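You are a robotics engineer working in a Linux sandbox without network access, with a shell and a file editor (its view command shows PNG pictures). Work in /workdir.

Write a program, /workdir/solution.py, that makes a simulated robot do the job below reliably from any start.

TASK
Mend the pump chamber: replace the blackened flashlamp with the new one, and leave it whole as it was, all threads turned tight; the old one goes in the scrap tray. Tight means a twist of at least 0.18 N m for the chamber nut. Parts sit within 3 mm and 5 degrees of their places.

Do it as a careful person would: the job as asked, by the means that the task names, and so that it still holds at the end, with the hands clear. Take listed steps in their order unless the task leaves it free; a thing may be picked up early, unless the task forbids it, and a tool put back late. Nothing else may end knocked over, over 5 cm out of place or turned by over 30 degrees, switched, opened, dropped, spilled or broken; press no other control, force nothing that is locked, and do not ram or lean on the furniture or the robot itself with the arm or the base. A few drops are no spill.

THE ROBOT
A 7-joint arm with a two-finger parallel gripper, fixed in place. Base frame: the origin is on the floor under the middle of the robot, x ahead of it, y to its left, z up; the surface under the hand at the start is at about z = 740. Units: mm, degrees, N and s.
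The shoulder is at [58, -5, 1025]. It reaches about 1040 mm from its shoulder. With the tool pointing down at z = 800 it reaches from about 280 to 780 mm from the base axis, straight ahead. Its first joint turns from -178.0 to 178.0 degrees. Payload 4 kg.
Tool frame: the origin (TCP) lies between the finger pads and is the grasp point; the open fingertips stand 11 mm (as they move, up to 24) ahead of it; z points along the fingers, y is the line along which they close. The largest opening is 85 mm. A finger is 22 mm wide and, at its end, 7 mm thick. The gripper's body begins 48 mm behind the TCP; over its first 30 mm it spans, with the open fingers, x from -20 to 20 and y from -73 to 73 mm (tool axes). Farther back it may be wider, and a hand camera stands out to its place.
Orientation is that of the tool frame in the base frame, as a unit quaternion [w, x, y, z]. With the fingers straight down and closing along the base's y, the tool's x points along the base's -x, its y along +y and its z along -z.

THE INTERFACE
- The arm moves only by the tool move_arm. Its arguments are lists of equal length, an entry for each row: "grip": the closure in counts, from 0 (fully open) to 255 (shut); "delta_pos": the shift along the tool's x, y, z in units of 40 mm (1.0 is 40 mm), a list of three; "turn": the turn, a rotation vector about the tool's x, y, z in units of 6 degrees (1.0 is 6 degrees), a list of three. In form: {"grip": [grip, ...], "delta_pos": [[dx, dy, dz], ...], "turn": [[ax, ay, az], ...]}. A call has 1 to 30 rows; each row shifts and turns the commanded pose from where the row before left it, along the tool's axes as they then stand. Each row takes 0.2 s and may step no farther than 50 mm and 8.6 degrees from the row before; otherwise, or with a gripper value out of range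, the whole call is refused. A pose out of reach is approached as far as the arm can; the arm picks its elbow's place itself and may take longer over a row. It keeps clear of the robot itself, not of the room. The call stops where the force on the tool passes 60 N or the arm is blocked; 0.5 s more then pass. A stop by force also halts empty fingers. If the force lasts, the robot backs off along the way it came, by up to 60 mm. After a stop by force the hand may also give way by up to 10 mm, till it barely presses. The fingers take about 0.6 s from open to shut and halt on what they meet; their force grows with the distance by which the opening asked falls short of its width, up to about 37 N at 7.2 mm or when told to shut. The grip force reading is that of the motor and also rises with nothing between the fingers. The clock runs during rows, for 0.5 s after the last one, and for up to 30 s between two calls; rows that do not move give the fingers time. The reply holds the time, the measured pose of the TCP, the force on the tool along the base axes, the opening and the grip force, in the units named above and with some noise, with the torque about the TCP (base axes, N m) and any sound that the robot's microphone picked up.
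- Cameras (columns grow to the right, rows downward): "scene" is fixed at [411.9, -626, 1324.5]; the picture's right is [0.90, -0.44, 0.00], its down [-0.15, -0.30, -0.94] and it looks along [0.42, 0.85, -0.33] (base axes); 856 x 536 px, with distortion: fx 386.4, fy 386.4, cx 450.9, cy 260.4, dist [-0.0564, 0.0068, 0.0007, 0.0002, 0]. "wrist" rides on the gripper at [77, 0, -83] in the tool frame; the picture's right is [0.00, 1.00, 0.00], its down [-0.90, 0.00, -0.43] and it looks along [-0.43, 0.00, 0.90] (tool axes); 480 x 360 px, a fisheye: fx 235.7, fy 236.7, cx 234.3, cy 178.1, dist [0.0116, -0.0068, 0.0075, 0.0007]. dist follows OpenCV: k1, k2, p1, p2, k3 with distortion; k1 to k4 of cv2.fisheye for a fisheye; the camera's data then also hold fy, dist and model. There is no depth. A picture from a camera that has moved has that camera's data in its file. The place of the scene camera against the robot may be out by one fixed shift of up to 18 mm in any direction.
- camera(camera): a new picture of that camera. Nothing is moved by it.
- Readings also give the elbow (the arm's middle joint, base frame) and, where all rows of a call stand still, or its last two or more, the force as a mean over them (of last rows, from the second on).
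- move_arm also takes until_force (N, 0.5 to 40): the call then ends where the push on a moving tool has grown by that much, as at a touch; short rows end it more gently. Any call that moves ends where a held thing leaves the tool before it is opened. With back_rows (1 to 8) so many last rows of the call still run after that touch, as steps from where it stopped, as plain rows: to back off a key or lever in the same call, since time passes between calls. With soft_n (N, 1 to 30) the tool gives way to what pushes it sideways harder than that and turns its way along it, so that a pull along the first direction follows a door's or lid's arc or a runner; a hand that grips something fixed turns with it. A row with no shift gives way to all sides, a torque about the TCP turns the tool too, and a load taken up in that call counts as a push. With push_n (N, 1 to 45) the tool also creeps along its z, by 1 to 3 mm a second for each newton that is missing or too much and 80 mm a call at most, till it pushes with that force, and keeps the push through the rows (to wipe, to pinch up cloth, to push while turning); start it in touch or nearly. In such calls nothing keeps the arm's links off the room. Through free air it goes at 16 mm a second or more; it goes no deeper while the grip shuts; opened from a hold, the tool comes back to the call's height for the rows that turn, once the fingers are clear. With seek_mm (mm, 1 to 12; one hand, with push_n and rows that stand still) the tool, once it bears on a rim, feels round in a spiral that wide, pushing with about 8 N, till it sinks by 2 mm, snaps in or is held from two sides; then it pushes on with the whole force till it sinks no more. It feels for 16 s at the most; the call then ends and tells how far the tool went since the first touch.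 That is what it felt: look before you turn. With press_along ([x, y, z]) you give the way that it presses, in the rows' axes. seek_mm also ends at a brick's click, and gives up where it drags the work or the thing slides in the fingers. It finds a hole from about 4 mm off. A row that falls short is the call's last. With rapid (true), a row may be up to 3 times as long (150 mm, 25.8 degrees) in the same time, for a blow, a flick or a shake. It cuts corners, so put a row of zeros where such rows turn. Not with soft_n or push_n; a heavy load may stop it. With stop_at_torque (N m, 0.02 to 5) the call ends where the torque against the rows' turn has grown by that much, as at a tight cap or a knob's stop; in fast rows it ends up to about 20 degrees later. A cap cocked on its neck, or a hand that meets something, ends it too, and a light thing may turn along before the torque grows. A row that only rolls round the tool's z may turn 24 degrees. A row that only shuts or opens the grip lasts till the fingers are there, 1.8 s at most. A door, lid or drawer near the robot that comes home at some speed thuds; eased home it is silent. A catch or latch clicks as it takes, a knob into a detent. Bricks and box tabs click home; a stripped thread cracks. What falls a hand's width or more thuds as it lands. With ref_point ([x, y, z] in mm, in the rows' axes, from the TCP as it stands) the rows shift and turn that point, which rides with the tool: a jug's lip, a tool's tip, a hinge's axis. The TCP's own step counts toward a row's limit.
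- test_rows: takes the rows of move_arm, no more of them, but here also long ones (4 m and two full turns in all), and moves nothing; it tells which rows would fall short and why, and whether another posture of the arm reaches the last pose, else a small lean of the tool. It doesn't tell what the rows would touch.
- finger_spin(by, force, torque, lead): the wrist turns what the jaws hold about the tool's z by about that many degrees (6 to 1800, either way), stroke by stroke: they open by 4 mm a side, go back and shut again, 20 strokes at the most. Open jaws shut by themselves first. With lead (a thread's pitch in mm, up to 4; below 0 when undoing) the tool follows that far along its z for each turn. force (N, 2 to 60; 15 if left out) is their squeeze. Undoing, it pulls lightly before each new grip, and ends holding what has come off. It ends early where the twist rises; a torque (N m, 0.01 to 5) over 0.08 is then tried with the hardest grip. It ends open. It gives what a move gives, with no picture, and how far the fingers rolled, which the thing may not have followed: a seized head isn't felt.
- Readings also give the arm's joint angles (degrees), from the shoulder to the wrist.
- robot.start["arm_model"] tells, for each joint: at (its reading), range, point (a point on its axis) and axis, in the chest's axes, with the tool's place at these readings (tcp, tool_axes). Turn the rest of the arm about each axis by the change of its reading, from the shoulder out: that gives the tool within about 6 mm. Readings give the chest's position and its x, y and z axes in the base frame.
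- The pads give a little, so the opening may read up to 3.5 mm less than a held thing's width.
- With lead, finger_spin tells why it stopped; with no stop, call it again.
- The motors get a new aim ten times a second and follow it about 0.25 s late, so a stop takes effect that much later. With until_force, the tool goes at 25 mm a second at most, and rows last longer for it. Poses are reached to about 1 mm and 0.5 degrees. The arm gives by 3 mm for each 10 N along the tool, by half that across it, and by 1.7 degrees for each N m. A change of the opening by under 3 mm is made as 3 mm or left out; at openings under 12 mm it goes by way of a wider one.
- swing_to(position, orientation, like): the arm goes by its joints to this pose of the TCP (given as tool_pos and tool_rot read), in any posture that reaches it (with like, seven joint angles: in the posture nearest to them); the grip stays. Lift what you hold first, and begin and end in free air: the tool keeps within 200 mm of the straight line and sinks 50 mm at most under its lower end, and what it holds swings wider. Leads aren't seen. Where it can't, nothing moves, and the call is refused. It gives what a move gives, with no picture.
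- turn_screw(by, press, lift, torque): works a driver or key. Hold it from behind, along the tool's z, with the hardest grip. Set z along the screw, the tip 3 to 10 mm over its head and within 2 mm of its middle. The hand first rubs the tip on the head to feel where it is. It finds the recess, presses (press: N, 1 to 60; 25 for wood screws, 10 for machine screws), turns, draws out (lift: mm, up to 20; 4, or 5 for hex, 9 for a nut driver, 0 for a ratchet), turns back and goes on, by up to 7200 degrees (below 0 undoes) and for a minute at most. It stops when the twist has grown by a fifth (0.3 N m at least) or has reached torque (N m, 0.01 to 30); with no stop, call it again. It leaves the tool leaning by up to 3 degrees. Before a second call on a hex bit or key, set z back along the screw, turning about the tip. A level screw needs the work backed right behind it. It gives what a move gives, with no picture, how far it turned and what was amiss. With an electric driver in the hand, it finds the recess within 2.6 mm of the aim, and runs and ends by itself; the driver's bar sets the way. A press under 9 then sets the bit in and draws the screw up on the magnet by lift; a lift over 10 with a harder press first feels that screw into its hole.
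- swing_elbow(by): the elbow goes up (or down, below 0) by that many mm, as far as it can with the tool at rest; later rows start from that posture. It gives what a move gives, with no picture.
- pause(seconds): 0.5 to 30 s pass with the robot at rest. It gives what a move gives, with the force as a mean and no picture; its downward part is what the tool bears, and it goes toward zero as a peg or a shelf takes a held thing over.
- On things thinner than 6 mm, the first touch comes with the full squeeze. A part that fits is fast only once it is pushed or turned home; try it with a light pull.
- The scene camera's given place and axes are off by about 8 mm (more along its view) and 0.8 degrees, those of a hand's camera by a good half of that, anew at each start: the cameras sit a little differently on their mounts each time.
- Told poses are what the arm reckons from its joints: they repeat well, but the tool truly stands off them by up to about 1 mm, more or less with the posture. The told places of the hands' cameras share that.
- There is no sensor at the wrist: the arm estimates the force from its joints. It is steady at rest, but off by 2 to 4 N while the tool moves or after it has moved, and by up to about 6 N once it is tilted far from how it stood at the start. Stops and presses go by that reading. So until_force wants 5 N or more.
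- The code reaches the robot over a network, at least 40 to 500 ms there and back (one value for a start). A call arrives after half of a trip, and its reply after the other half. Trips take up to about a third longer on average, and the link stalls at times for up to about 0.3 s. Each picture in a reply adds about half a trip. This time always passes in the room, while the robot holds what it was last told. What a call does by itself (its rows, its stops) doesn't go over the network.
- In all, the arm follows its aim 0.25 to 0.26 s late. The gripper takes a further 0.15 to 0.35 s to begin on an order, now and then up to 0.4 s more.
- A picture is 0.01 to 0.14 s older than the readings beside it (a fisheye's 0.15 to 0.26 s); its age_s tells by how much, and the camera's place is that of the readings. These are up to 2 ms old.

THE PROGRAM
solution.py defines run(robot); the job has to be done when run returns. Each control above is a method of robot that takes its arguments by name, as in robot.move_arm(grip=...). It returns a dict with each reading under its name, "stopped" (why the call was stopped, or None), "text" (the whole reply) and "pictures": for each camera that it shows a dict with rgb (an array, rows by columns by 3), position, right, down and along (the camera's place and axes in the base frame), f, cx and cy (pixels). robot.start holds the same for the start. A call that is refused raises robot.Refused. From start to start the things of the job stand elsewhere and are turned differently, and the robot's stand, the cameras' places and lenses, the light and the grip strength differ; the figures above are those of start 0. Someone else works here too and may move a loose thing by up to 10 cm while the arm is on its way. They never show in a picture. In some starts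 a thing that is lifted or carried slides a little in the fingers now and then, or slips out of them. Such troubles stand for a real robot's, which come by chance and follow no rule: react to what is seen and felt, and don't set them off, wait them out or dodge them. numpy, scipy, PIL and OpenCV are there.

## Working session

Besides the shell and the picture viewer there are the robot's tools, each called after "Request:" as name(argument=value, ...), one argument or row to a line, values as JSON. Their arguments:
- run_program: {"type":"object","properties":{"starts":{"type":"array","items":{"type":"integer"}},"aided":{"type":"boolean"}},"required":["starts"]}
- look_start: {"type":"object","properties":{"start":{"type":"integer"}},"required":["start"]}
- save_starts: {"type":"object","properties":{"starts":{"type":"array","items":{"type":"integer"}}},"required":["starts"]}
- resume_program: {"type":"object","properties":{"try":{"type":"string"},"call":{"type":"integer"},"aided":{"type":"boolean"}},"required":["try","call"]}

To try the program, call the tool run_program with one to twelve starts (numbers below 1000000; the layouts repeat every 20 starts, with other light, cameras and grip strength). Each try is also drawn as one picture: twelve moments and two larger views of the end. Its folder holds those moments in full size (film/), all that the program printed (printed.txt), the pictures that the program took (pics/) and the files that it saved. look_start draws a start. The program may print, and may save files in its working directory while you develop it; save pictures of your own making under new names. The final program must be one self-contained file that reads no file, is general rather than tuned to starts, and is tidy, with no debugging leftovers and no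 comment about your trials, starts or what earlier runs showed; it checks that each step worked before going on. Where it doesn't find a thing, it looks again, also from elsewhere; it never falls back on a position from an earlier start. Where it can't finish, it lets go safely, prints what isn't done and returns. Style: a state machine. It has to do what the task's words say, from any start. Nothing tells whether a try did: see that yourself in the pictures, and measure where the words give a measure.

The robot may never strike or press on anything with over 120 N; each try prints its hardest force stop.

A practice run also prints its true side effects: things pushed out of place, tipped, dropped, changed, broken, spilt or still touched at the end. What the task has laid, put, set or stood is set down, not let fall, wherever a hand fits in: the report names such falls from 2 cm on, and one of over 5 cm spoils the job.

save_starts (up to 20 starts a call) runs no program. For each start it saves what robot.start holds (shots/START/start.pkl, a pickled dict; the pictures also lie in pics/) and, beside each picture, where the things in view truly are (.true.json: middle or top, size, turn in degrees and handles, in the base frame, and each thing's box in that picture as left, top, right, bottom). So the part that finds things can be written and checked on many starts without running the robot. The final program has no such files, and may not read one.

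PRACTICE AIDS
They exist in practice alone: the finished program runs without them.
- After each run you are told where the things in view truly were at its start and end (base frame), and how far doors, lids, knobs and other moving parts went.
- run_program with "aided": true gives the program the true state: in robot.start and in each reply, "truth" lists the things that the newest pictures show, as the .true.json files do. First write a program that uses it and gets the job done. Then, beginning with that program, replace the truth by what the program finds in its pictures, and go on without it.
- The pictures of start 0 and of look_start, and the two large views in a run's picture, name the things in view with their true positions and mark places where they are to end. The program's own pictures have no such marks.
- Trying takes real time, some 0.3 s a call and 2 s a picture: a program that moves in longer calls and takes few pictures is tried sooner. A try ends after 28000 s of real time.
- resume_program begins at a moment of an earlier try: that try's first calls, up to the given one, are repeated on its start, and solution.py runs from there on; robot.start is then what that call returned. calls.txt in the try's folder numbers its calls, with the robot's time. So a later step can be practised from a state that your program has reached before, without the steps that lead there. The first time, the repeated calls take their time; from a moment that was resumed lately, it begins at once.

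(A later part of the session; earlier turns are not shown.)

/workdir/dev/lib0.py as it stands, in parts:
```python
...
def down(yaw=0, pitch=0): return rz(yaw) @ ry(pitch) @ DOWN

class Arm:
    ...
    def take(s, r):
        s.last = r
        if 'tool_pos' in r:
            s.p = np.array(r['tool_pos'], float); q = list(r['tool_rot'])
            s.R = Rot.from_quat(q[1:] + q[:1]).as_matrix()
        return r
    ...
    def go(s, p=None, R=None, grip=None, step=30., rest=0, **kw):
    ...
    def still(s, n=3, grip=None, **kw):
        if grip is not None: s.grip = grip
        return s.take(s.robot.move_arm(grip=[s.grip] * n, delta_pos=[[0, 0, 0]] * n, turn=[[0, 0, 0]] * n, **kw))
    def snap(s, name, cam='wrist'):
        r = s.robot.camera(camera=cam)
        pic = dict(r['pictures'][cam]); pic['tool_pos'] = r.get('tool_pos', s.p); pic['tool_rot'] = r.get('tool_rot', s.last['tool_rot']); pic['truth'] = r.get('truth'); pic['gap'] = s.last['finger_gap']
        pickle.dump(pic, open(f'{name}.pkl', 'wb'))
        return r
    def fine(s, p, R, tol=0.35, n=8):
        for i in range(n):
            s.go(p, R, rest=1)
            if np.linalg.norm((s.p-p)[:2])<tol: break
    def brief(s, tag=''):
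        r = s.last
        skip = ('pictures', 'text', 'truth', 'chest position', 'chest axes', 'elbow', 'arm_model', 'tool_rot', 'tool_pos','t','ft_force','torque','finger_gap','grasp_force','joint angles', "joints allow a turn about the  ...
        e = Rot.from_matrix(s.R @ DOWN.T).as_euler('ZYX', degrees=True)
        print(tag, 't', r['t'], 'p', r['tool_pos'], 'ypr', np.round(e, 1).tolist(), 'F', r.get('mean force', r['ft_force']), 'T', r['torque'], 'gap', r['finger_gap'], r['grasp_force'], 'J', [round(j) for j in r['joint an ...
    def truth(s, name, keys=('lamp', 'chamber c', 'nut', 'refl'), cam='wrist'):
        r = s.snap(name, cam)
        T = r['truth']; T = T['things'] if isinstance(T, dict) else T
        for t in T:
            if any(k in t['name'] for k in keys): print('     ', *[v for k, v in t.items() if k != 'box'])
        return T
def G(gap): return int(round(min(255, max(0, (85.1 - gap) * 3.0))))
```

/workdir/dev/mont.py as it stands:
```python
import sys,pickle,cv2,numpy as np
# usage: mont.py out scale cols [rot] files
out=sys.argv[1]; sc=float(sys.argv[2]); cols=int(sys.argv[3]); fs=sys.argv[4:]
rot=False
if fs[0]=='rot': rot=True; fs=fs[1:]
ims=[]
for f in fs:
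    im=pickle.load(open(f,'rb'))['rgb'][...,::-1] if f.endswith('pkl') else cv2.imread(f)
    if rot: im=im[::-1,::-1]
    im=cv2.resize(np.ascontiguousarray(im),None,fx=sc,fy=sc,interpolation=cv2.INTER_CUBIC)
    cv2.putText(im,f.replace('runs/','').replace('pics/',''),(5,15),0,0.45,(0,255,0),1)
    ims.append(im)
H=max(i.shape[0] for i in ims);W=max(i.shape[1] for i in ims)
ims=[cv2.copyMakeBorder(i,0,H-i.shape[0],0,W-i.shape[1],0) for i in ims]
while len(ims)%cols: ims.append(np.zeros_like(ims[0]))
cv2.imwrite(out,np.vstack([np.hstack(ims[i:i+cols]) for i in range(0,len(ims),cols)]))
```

View /workdir/v/a.png

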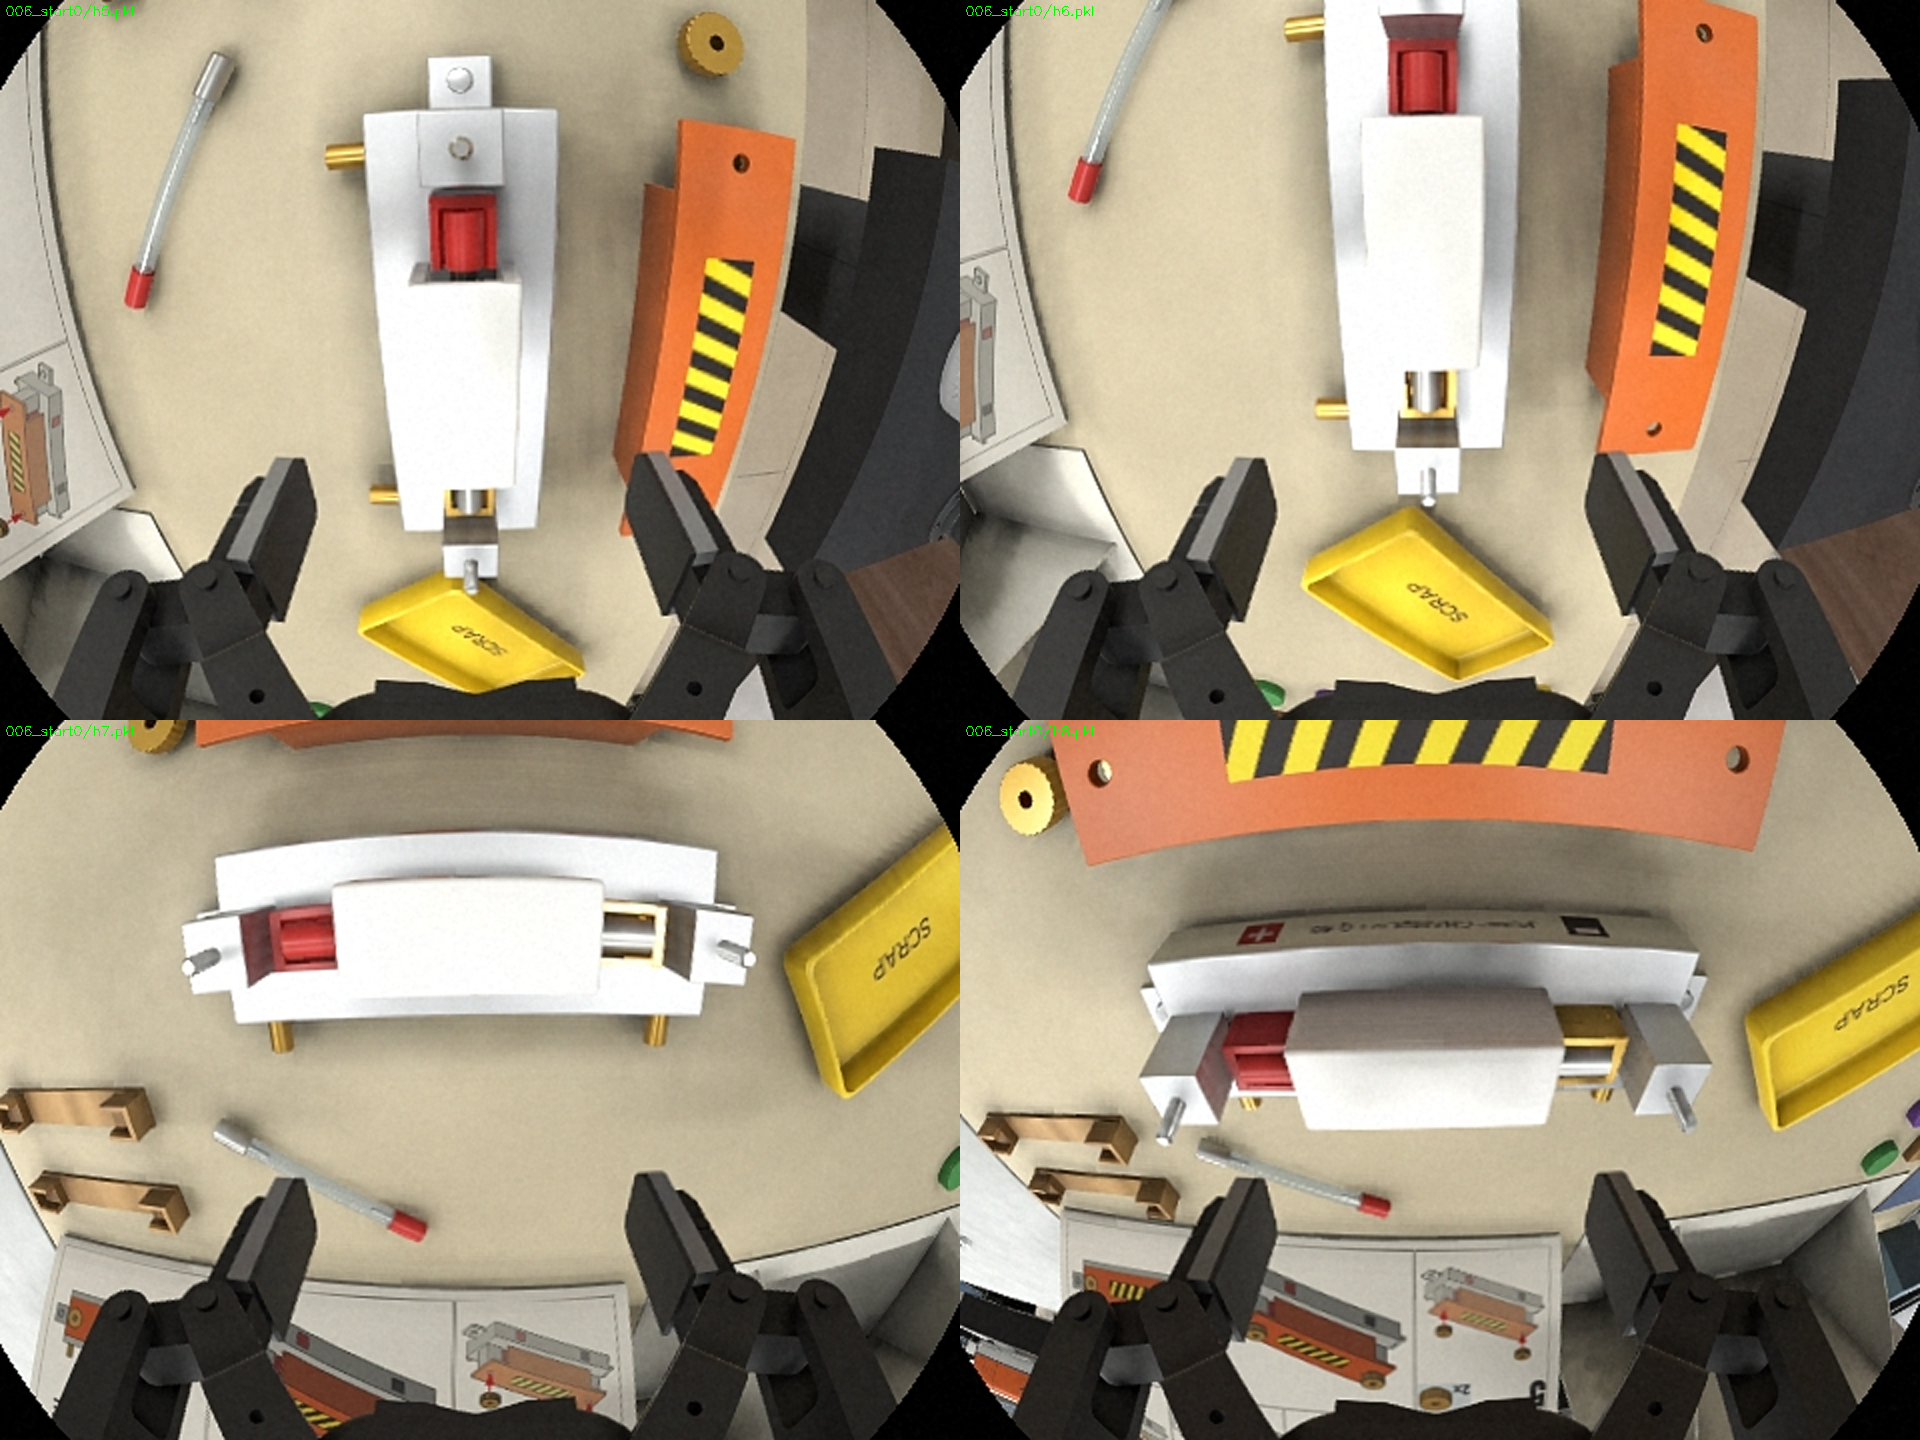

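View /workdir/v/b.png

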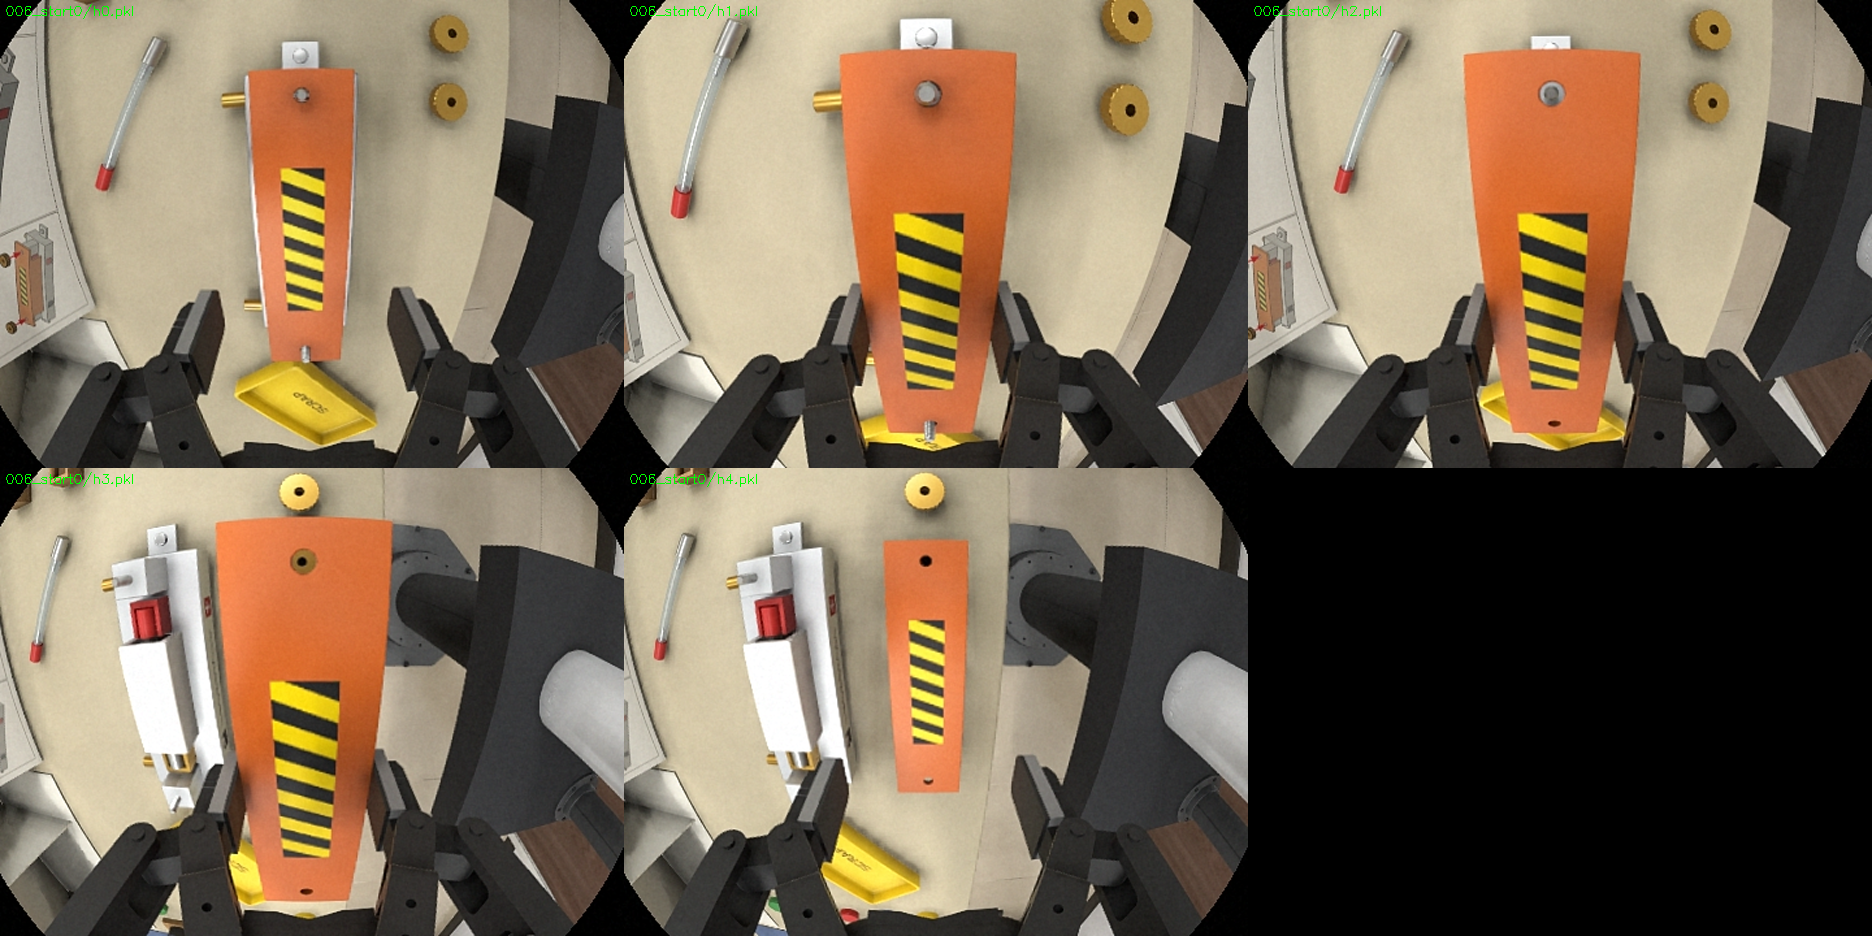

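```bash
cd /workdir; cat > dev/e6.py <<'EOF'
def run(robot):
    a = Arm(robot, 0)
    Y=down(90)
    a.still(1,grip=G(55))
    a.fine([440,-20,800], Y); a.brief('at refl')
    a.still(1,grip=255); a.brief('shut'); a.truth('i1',('refl',))
    a.go(a.p+[0,0,35],step=2,until_force=15); a.brief('up'); a.truth('i2',('refl',))
    a.go([440,-20,870], Y); a.go([340,135,870], Y); a.truth('i3',('refl',))
    a.go([340,135,785], Y); a.go([340,135,765], Y, step=1.5, until_force=6); a.brief('touch')
    a.still(1,grip=G(55)); a.go([340,135,870], Y);  a.truth('i4',('refl',))
    a.go([440,-20,850], Y, grip=0);  a.truth('i5',('black',))
    a.go([440,40,845], Y, grip=0);  a.snap('i6')
    a.go([440,-20,850], Y, grip=G(24))
    a.fine([440,-20,799], Y); a.brief('at lamp')
    a.still(1,grip=G(6)); a.brief('shut'); a.truth('j1',('black',))
    a.go(a.p+[0,0,25],step=1,until_force=30); a.brief('up'); a.truth('j2',('black',))
    a.go([440,-20,860], Y); T=down(127); a.go([435,219,860], T); a.go([435,219,780], T); a.snap('j3')
    a.go([435,219,760], T, step=1.5, until_force=6); a.brief('touch')
    a.still(1,grip=G(24)); a.go([435,219,860], T); a.truth('j4',('black',))
    a.go([440,-20,850], Y, grip=0);  a.snap('k1')
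    a.go([440,-20,800], Y, grip=0);  a.snap('k0'); a.go([440,-20,850], Y, grip=0)
    a.go([440,50,845], Y, grip=0);  a.snap('k2')
    a.go([510,-20,850], down(0));a.go([515,-20,810], down(0)); a.snap('k3');a.go([510,-20,850], down(0))
    a.go([450,-20,830], down(0,-25)); a.snap('k4')
    a.go([440,-20,850], Y)
EOF
cat dev/lib0.py dev/e6.py > solution.py
```

```text
(no output)
```

Request:
resume_program(
  try="006_start0",
  call=148,
  aided=true,
)

```text
start 0: the program ran to its end; ended at 543 s after 53 calls; force stops 0; side effects: none; picture: runs/007_start0/film.png
truly, at the start (base frame, mm): new flashlamp middle [567.0, -98.0, 746.0], turned 57.0 degrees; chamber cover middle [440.0, -20.0, 783.0], turned -90.0 degrees; chamber nut middle [440.0, 61.0, 808.0], turned -90.0 degrees; chamber nut middle [440.0, -101.0, 808.0], turned -90.0 degrees; scrap tray top [435.0, 219.0, 744.0], turned -53.0 degrees; scrap tray middle [435.0, 219.0, 751.0], turned -53.0 degrees; pump chamber leaflet middle [743.0, -136.0, 873.0], turned -92.0 degrees; microscope leaflet middle [751.0, 310.0, 873.0], turned 90.0 degrees; purple lens cap middle [537.0, 392.0, 746.0], turned -90.0 degrees; green lens cap middle [601.0, 392.0, 746.0], turned -90.0 degrees; red lens cap middle [473.0, 392.0, 746.0], turned -90.0 degrees; blue lens cap middle [409.0, 392.0, 746.0], turned -90.0 degrees
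truly, at the end (base frame, mm): new flashlamp middle [567.0, -98.0, 746.0], turned 57.0 degrees; ceramic reflector middle [341.0, 135.0, 755.0], turned -90.0 degrees; chamber cover middle [340.0, -20.0, 757.0], turned -90.0 degrees; chamber nut middle [340.0, -149.0, 747.0], turned 144.0 degrees; chamber nut middle [339.0, -101.0, 747.0], turned -92.0 degrees; blackened flashlamp middle [434.0, 218.0, 750.0], turned -53.0 degrees; scrap tray top [435.0, 219.0, 744.0], turned -53.0 degrees; scrap tray middle [435.0, 219.0, 751.0], turned -53.0 degrees; pump chamber leaflet middle [743.0, -136.0, 873.0], turned -92.0 degrees; yellow lens cap middle [345.0, 392.0, 746.0], turned -90.0 degrees; purple lens cap middle [537.0, 392.0, 746.0], turned -90.0 degrees
at refl t 483.7 p [440.8, -19.7, 799.7] ypr [90.0, 0.0, 0.2] F [0.2, 1.9, 1.5] T [-0.16, 0.06, 0.09] gap 55.3 0.1 J [37, 45, 61, 119, -54, 50, -34] {}
shut t 485.6 p [440.5, -19.8, 799.8] ypr [90.0, 0.0, 0.2] F [-0.2, 2.37, 2.0] T [-0.2, -0.07, 0.06] gap 36.0 36.1 J [37, 45, 61, 119, -54, 50, -33] {}
      ceramic reflector [440.0, -20.0, 779.0] [81.0, 36.0, 30.0] -90.0 0 [764.0, 794.0]
up t 490.1 p [440.6, -20.0, 834.0] ypr [90.1, -0.0, 0.2] F [0.1, -0.1, -1.9] T [0.15, 0.17, -0.07] gap 36.0 36.2 J [40, 42, 65, 118, -48, 54, -38] {}
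      ceramic reflector [440.0, -20.0, 813.0] [81.0, 36.0, 30.0] -90.0 0 [798.0, 828.0]
      ceramic reflector [339.0, 135.0, 849.0] [81.0, 36.0, 30.0] -90.0 0 [834.0, 864.0]
touch t 497.5 p [341.3, 134.7, 775.9] ypr [90.0, 0.0, -0.2] F [2.8, 1.5, 1.5] T [-0.22, 0.58, 0.11] gap 36.0 37.1 J [67, 45, 61, 133, -65, 43, -48] {'stopped': 'stopped in row 9: the force on the tool changed by as much as was aske'}
      ceramic reflector [341.0, 135.0, 755.0] [81.0, 36.0, 30.0] -90.0 0 [740.0, 770.0]
      blackened flashlamp [440.0, -20.0, 780.0] [122.0, 12.0, 12.0] -90.0 0 [774.0, 786.0]
at lamp t 507.3 p [440.1, -20.2, 798.4] ypr [90.2, 0.1, 0.1] F [1.0, -0.7, 2.7] T [0.13, 0.22, 0.06] gap 23.6 0.1 J [36, 45, 59, 119, -54, 49, -34] {}
shut t 508.7 p [440.1, -20.1, 798.6] ypr [90.2, -0.0, 0.2] F [1.02, -0.77, 2.71] T [0.13, 0.22, 0.06] gap 9.5 24.0 J [36, 45, 59, 119, -54, 49, -34] {}
      blackened flashlamp [440.0, -20.0, 780.0] [122.0, 12.0, 12.0] -90.0 0 [774.0, 786.0]
up t 514.6 p [440.1, -20.0, 823.5] ypr [90.2, -0.0, 0.2] F [1.2, 1.0, -0.3] T [-0.04, 0.27, -0.07] gap 9.5 24.0 J [38, 42, 62, 118, -49, 51, -37] {}
      blackened flashlamp [440.0, -20.0, 805.0] [122.0, 12.0, 12.0] -90.0 0 [799.0, 811.0]
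touch t 522.7 p [436.0, 218.9, 768.4] ypr [127.0, 0.2, 0.2] F [0.4, 0.8, 6.7] T [-0.18, 0.22, 0.2] gap 9.2 24.5 J [62, 50, 50, 110, -52, 47, -36] {'stopped': 'stopped in row 11: the force on the tool changed by as much as was ask'}
      blackened flashlamp [434.0, 218.0, 750.0] [122.0, 12.0, 12.0] -53.0 8 [743.0, 757.0]
```

```bash
cd /workdir; R=runs/$(ls runs | tail -1); python3 dev/mont.py v/a.png 2 2 $R/k0.pkl $R/i6.pkl $R/k3.pkl $R/k4.pkl;  python3 dev/mont.py v/b.png 1.3 3 $R/i2.pkl $R/i3.pkl $R/i4.pkl $R/j1.pkl $R/j2.pkl $R/j4.pkl; tail -2 $R/calls.txt
```

```text
200 539.7 s camera
201 543.0 s move_arm
```

View /workdir/v/a.png

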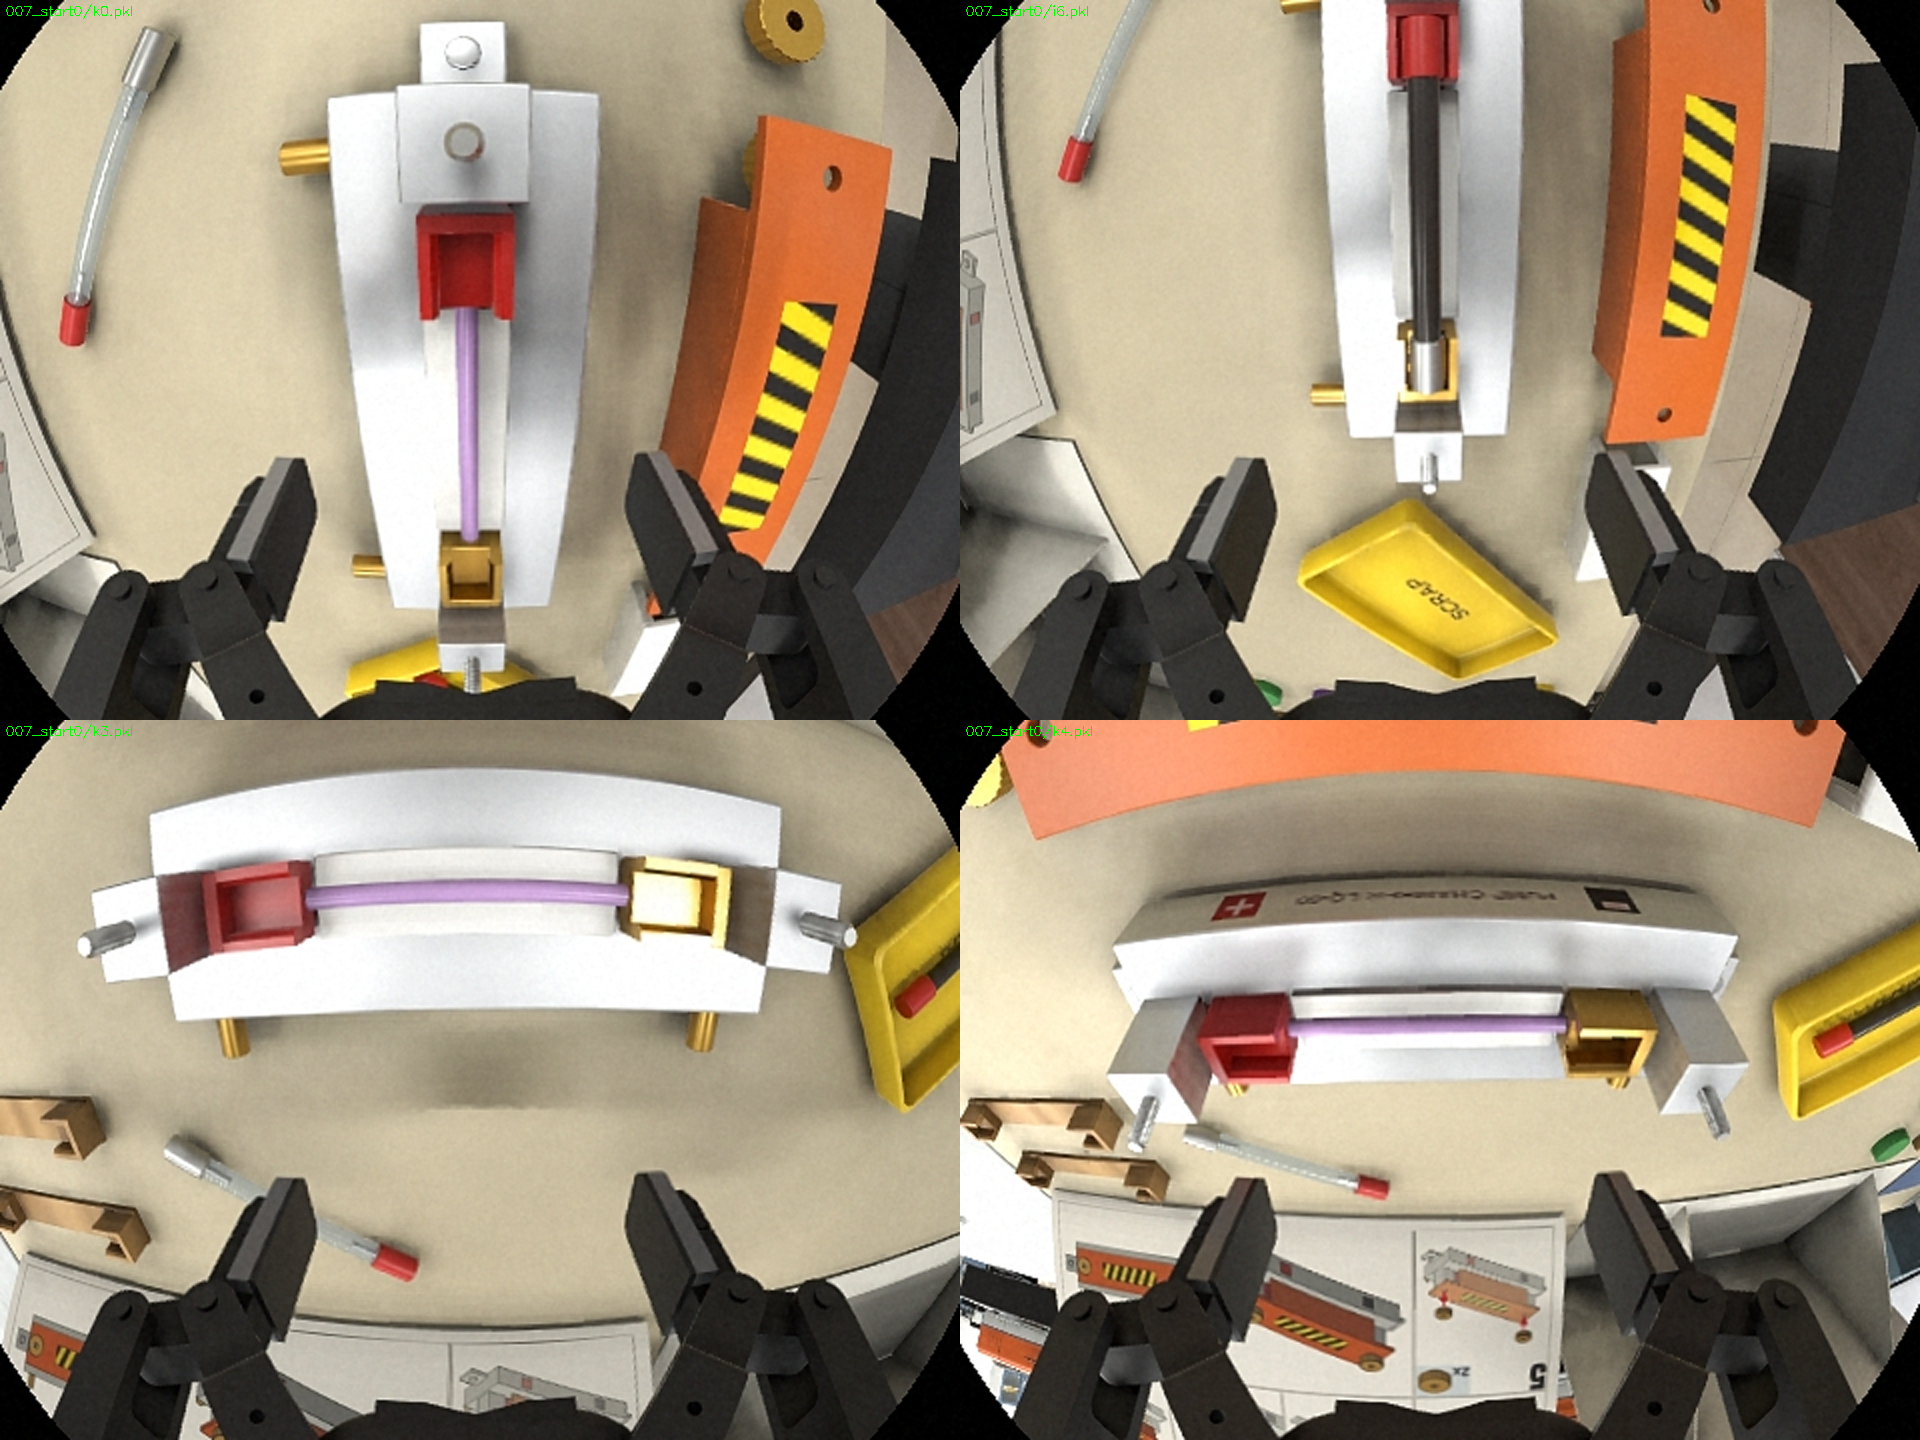

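View /workdir/v/b.png

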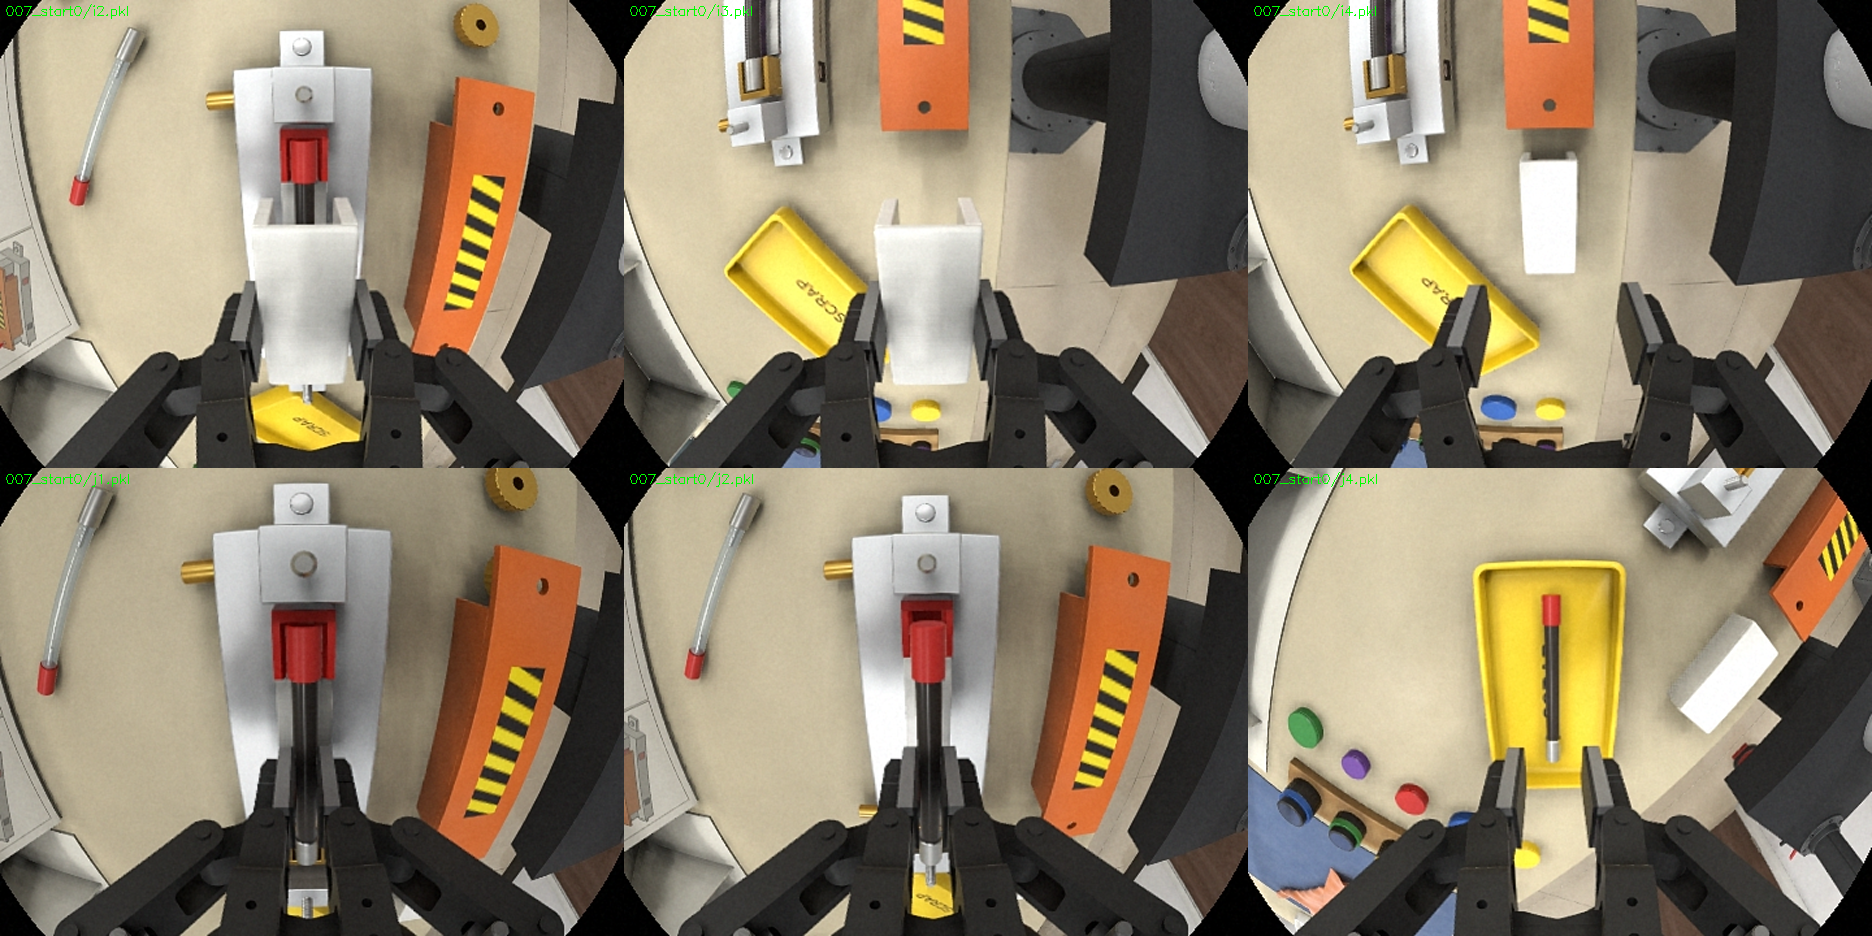

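```bash
cd /workdir; cat > dev/e7.py <<'EOF'
def run(robot):
    a = Arm(robot, 0)
    Y=down(90)
    a.go([500,-60,880], down(160), grip=G(35)); L=down(237)
    a.go([567,-98,880], L); a.snap('l0');a.go([567,-98,810], L); a.snap('l1')
    a.fine([567,-98,766], L); a.still(1,grip=G(6)); a.brief('shut'); a.truth('l2',('new',))
    a.go([567,-98,870], L); a.go([500,-60,870], down(160)); a.go([440,-20,870], Y); a.truth('l3',('new',))
    a.fine([440,-20,820], Y); a.truth('l4',('new',))
    a.go([440,-20,790], Y, step=1, until_force=6); a.brief('touch')
    a.still(1,grip=G(24)); a.go([440,-20,860], Y, grip=G(55)); a.truth('l5',('new',))
    a.go([341,135,860], Y); a.fine([341,135,776], Y); a.still(1,grip=255); a.go([341,135,870], Y); a.go([440,-20,870], Y); a.fine([440,-20,830], Y); a.truth('m1',('refl',))
    a.go([440,-20,790], Y, step=1, until_force=6); a.brief('touch')
    a.still(1,grip=G(55)); a.go([440,-20,860], Y, grip=G(70)); a.truth('m2',('refl','new'))
    a.go([340,-20,860], Y); a.fine([340,-20,782], Y); a.still(1,grip=255); a.go([340,-20,880], Y); a.go([440,-20,880], Y); a.fine([440,-20,845], Y); a.truth('n1',('chamber c',))
    a.go([440,-20,826], Y, step=1, until_force=6); a.brief('touch'); a.fine([440,-20,826], Y);a.truth('n2',('chamber c',))
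    a.go([440,-20,800], Y, step=1, until_force=6); a.brief('touch')
    a.still(1,grip=G(70)); a.go([440,-20,860], Y); a.truth('n3',('chamber c','refl'))
    a.go([339,-101,860], Y, grip=G(45)); a.fine([339,-101,766], Y); a.still(1,grip=255); a.go([339,-101,860], Y);  a.go([440,-101,860], Y); a.fine([440,-101,845], Y); a.truth('o1',('nut',))
    a.go([440,-101,825], Y, step=1, until_force=6); a.brief('touch'); a.truth('o2',('nut',))
EOF
cat dev/lib0.py dev/e7.py > solution.py
```

```text
(no output)
```

Request:
resume_program(
  try="007_start0",
  call=201,
  aided=true,
)

```text
start 0: the program ran to its end; ended at 659 s after 83 calls; force stops 0; side effects: pc nut1 is still touched; picture: runs/008_start0/film.png
truly, at the start (base frame, mm): new flashlamp middle [567.0, -98.0, 746.0], turned 57.0 degrees; chamber cover middle [440.0, -20.0, 783.0], turned -90.0 degrees; chamber nut middle [440.0, 61.0, 808.0], turned -90.0 degrees; chamber nut middle [440.0, -101.0, 808.0], turned -90.0 degrees; scrap tray top [435.0, 219.0, 744.0], turned -53.0 degrees; scrap tray middle [435.0, 219.0, 751.0], turned -53.0 degrees; pump chamber leaflet middle [743.0, -136.0, 873.0], turned -92.0 degrees; microscope leaflet middle [751.0, 310.0, 873.0], turned 90.0 degrees; purple lens cap middle [537.0, 392.0, 746.0], turned -90.0 degrees; green lens cap middle [601.0, 392.0, 746.0], turned -90.0 degrees; red lens cap middle [473.0, 392.0, 746.0], turned -90.0 degrees; blue lens cap middle [409.0, 392.0, 746.0], turned -90.0 degrees
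truly, at the end (base frame, mm): chamber cover middle [440.0, -21.0, 783.0], turned -90.0 degrees; chamber nut middle [340.0, -149.0, 747.0], turned 144.0 degrees; chamber nut middle [440.0, -101.0, 814.0], turned -92.0 degrees; pump chamber leaflet middle [743.0, -136.0, 873.0], turned -92.0 degrees; scrap tray middle [435.0, 219.0, 751.0], turned -53.0 degrees
 p [566.9, -98.0, 766.0] ypr [-123.2, -0.3, 0.1] F [0.69, 0.52, 2.12] T [0.11, 0.16, -0.01] gap 9.5 25.3 J [7, 50, 31, 92, -32, 47, 93] {}
      new flashlamp [567.0, -97.0, 746.0] [122.0, 12.0, 12.0] 57.0 0 [740.0, 752.0]
      new flashlamp [440.0, -21.0, 850.0] [122.0, 12.0, 12.0] -90.0 0 [844.0, 856.0]
      new flashlamp [440.0, -21.0, 800.0] [122.0, 12.0, 12.0] -90.0 1 [794.0, 807.0]
touch t 574.6 p [440.3, -19.2, 799.7] ypr [90.2, -0.3, -0.0] F [1.2, 1.3, 3.9] T [-0.2, 0.13, 0.22] gap 9.5 24.9 J [40, 50, 69, 120, -60, 56, -28] {'stopped': 'stopped in row 22: the force on the tool changed by as much as was ask'}
      new flashlamp [440.0, -20.0, 780.0] [122.0, 12.0, 12.0] -90.0 7 [773.0, 787.0]
      ceramic reflector [440.0, -20.0, 809.0] [81.0, 36.0, 30.0] -90.0 0 [794.0, 824.0]
touch t 600.2 p [440.0, -20.1, 800.0] ypr [89.8, -0.0, -0.2] F [0.1, 0.8, 2.6] T [-0.14, 0.13, 0.1] gap 36.0 36.4 J [40, 50, 68, 120, -59, 55, -29] {'stopped': 'stopped in row 4: the force on the tool changed by as much as was aske'}
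      new flashlamp [440.0, -20.0, 780.0] [122.0, 12.0, 12.0] -90.0 7 [773.0, 787.0]
      ceramic reflector [440.0, -20.0, 779.0] [81.0, 36.0, 30.0] -90.0 0 [764.0, 794.0]
      chamber cover [440.0, -20.0, 821.0] [188.0, 50.0, 35.0] -90.0 0 [803.0, 839.0]
touch t 621.2 p [440.0, -19.3, 825.9] ypr [89.8, 0.1, -0.2] F [1.4, 0.8, 0.5] T [-0.19, 0.18, -0.01] gap 50.0 37.0 J [42, 46, 70, 119, -54, 56, -33] {}
      chamber cover [440.0, -20.0, 801.0] [188.0, 50.0, 35.0] -90.0 0 [784.0, 819.0]
touch t 628.7 p [440.3, -20.4, 808.2] ypr [90.3, 0.2, 0.0] F [0.6, 1.6, 0.9] T [-0.23, 0.07, 0.01] gap 50.0 36.5 J [40, 48, 68, 119, -57, 55, -30] {'stopped': 'stopped in row 22: the force on the tool changed by as much as was ask'}
      ceramic reflector [440.0, -20.0, 779.0] [81.0, 36.0, 30.0] -90.0 0 [764.0, 794.0]
      chamber cover [440.0, -21.0, 783.0] [188.0, 50.0, 35.0] -90.0 0 [766.0, 801.0]
      chamber nut [340.0, -149.0, 747.0] [26.0, 26.0, 14.0] 144.0 0 [740.0, 754.0]
      chamber nut [440.0, -101.0, 827.0] [26.0, 26.0, 14.0] -92.0 0 [820.0, 834.0]
touch t 658.7 p [440.1, -101.1, 832.4] ypr [90.3, 0.2, 0.0] F [2.2, 0.7, 1.7] T [-0.03, 0.17, 0.07] gap 25.9 37.1 J [28, 45, 67, 116, -51, 56, -24] {'stopped': 'stopped in row 17: the force on the tool changed by as much as was ask'}
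      chamber nut [340.0, -149.0, 747.0] [26.0, 26.0, 14.0] 144.0 0 [740.0, 754.0]
      chamber nut [440.0, -101.0, 814.0] [26.0, 26.0, 14.0] -92.0 0 [807.0, 821.0]
```

```bash
cd /workdir; R=runs/$(ls runs | tail -1); python3 dev/mont.py v/b.png 1.3 3 $R/l0.pkl $R/l1.pkl $R/l2.pkl $R/l4.pkl $R/l5.pkl $R/n2.pkl; tail -12 $R/calls.txt; head -12 $R/printed.txt
```

```text
273 645.6 s move_arm
274 647.0 s move_arm
275 648.1 s move_arm
276 649.1 s move_arm
277 650.2 s move_arm
278 651.3 s move_arm
279 652.3 s move_arm
280 653.4 s move_arm
281 654.4 s move_arm
282 654.6 s camera
283 658.7 s move_arm
284 658.8 s camera
shut t 557.8 p [566.9, -98.0, 766.0] ypr [-123.2, -0.3, 0.1] F [0.69, 0.52, 2.12] T [0.11, 0.16, -0.01] gap 9.5 25.3 J [7, 50, 31, 92, -32, 47, 93] {}
      new flashlamp [567.0, -97.0, 746.0] [122.0, 12.0, 12.0] 57.0 0 [740.0, 752.0]
      new flashlamp [440.0, -21.0, 850.0] [122.0, 12.0, 12.0] -90.0 0 [844.0, 856.0]
      new flashlamp [440.0, -21.0, 800.0] [122.0, 12.0, 12.0] -90.0 1 [794.0, 807.0]
touch t 574.6 p [440.3, -19.2, 799.7] ypr [90.2, -0.3, -0.0] F [1.2, 1.3, 3.9] T [-0.2, 0.13, 0.22] gap 9.5 24.9 J [40, 50, 69, 120, -60, 56, -28] {'stopped': 'stopped in row 22: the force on the tool changed by as much as was ask'}
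      new flashlamp [440.0, -20.0, 780.0] [122.0, 12.0, 12.0] -90.0 7 [773.0, 787.0]
      ceramic reflector [440.0, -20.0, 809.0] [81.0, 36.0, 30.0] -90.0 0 [794.0, 824.0]
touch t 600.2 p [440.0, -20.1, 800.0] ypr [89.8, -0.0, -0.2] F [0.1, 0.8, 2.6] T [-0.14, 0.13, 0.1] gap 36.0 36.4 J [40, 50, 68, 120, -59, 55, -29] {'stopped': 'stopped in row 4: the force on the tool changed by as much as was aske'}
      new flashlamp [440.0, -20.0, 780.0] [122.0, 12.0, 12.0] -90.0 7 [773.0, 787.0]
      ceramic reflector [440.0, -20.0, 779.0] [81.0, 36.0, 30.0] -90.0 0 [764.0, 794.0]
      chamber cover [440.0, -20.0, 821.0] [188.0, 50.0, 35.0] -90.0 0 [803.0, 839.0]
touch t 621.2 p [440.0, -19.3, 825.9] ypr [89.8, 0.1, -0.2] F [1.4, 0.8, 0.5] T [-0.19, 0.18, -0.01] gap 50.0 37.0 J [42, 46, 70, 119, -54, 56, -33] {}
```

View /workdir/v/b.png

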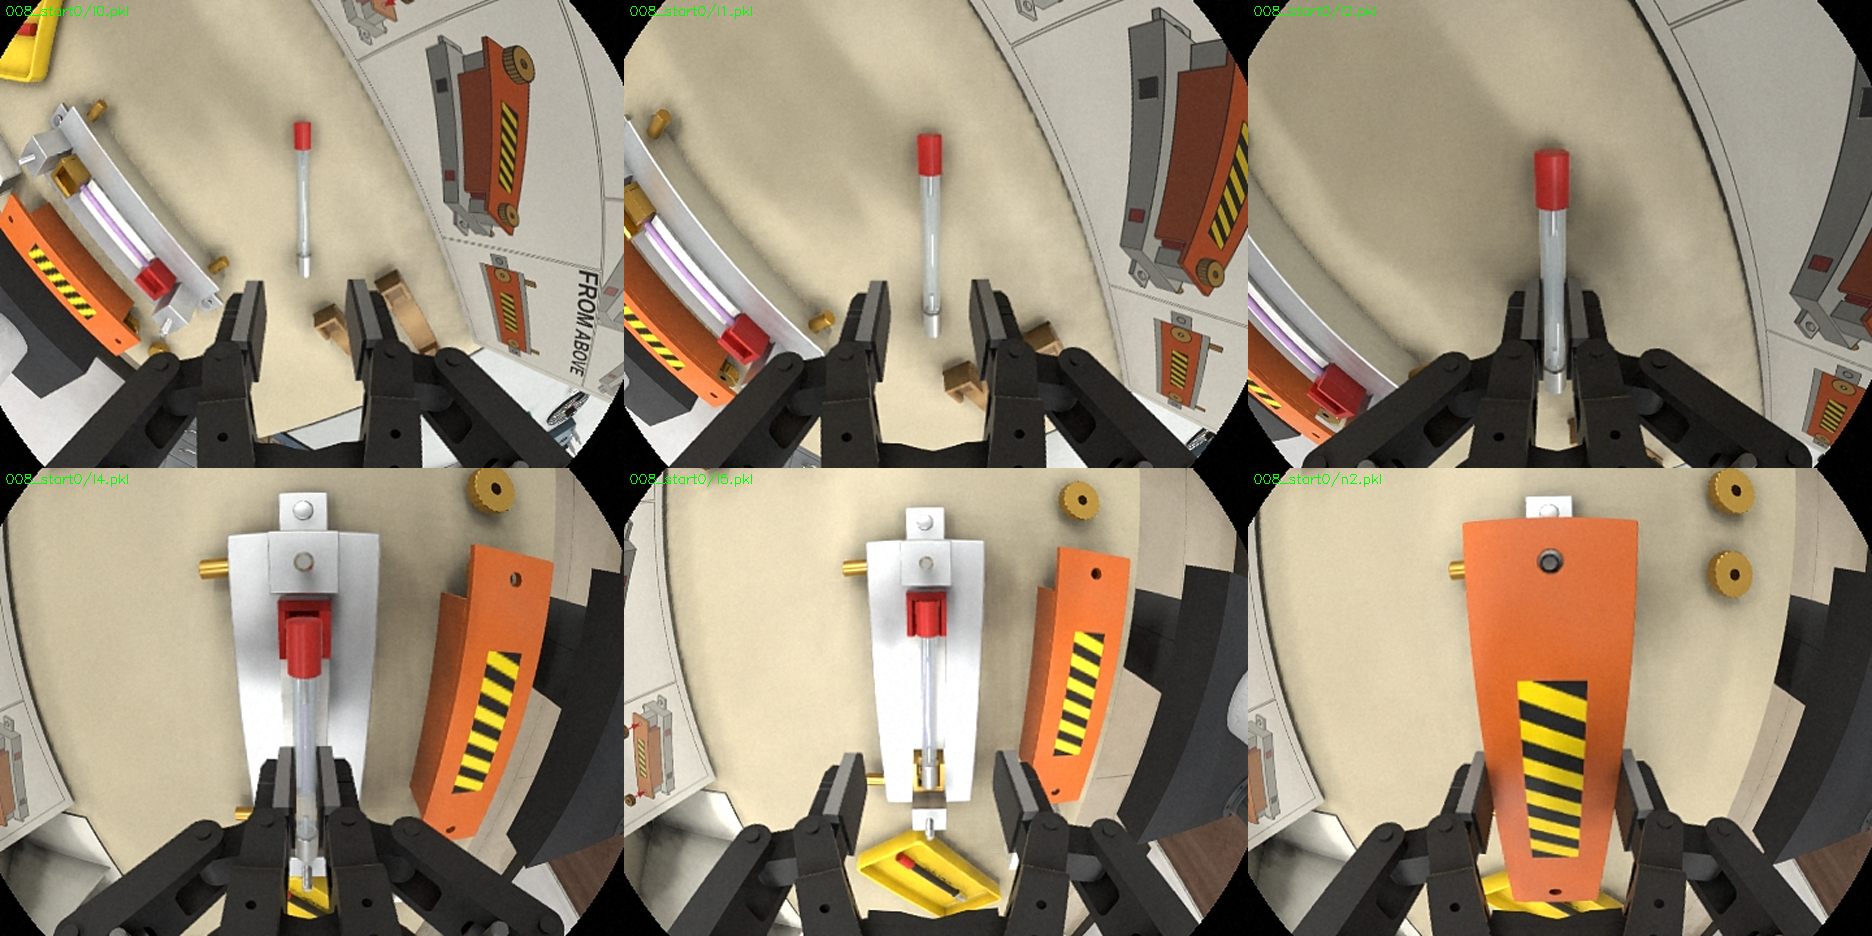

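```bash
cd /workdir; cat >> dev/lib0.py <<'EOF'
def roll(a, deg, dz=0, per=23.9, rest=0, **kw):
    n = int(math.ceil(abs(deg)/per))
    return a.take(a.robot.move_arm(grip=[a.grip]*(n+rest), delta_pos=[[0,0,dz/n/40]]*n+[[0,0,0]]*rest, turn=[[0,0,deg/n/6]]*n+[[0,0,0]]*rest, **kw))
def nut(a, name='tmp'):
    r=a.snap(name); T=r['truth']; T = T['things'] if isinstance(T, dict) else T
    for t in T:
        if 'nut' in t['name'] and t['centre'][2]>790: print('      nut',t['centre'],t['yaw'],t['tilt'])
EOF
cat > dev/e8.py <<'EOF'
def run(robot):
    a = Arm(robot, 255)
    roll(a,40,0.1); nut(a)
    for i in range(6):
        a.still(1,grip=G(36)); roll(a,-260); a.go([440,-101,833-i*0.72],down(310)); a.still(1,grip=255)
        roll(a,260,0.72,stop_at_torque=0.15); a.brief('roll'); nut(a)
    a.still(1,grip=G(36)); roll(a,-180); a.go([440,-101,828.5],down(230)); 
    for i in range(3):
        r=a.take(robot.finger_spin(by=720, force=30, lead=1.0, torque=0.3)); a.brief('spin'); nut(a); print(r['stopped'])
        if r['stopped']: break
    print(r['text'])
    r=a.take(robot.finger_spin(by=90, force=30, lead=1.0, torque=0.3)); a.brief('spin'); nut(a); print(r['stopped'])
    a.still(1,grip=255); a.brief('shut')
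    for i in range(12):
        roll(a,3,rest=2); a.brief('roll'); nut(a)
EOF
cat dev/lib0.py dev/e8.py > solution.py
```

```text
(no output)
```

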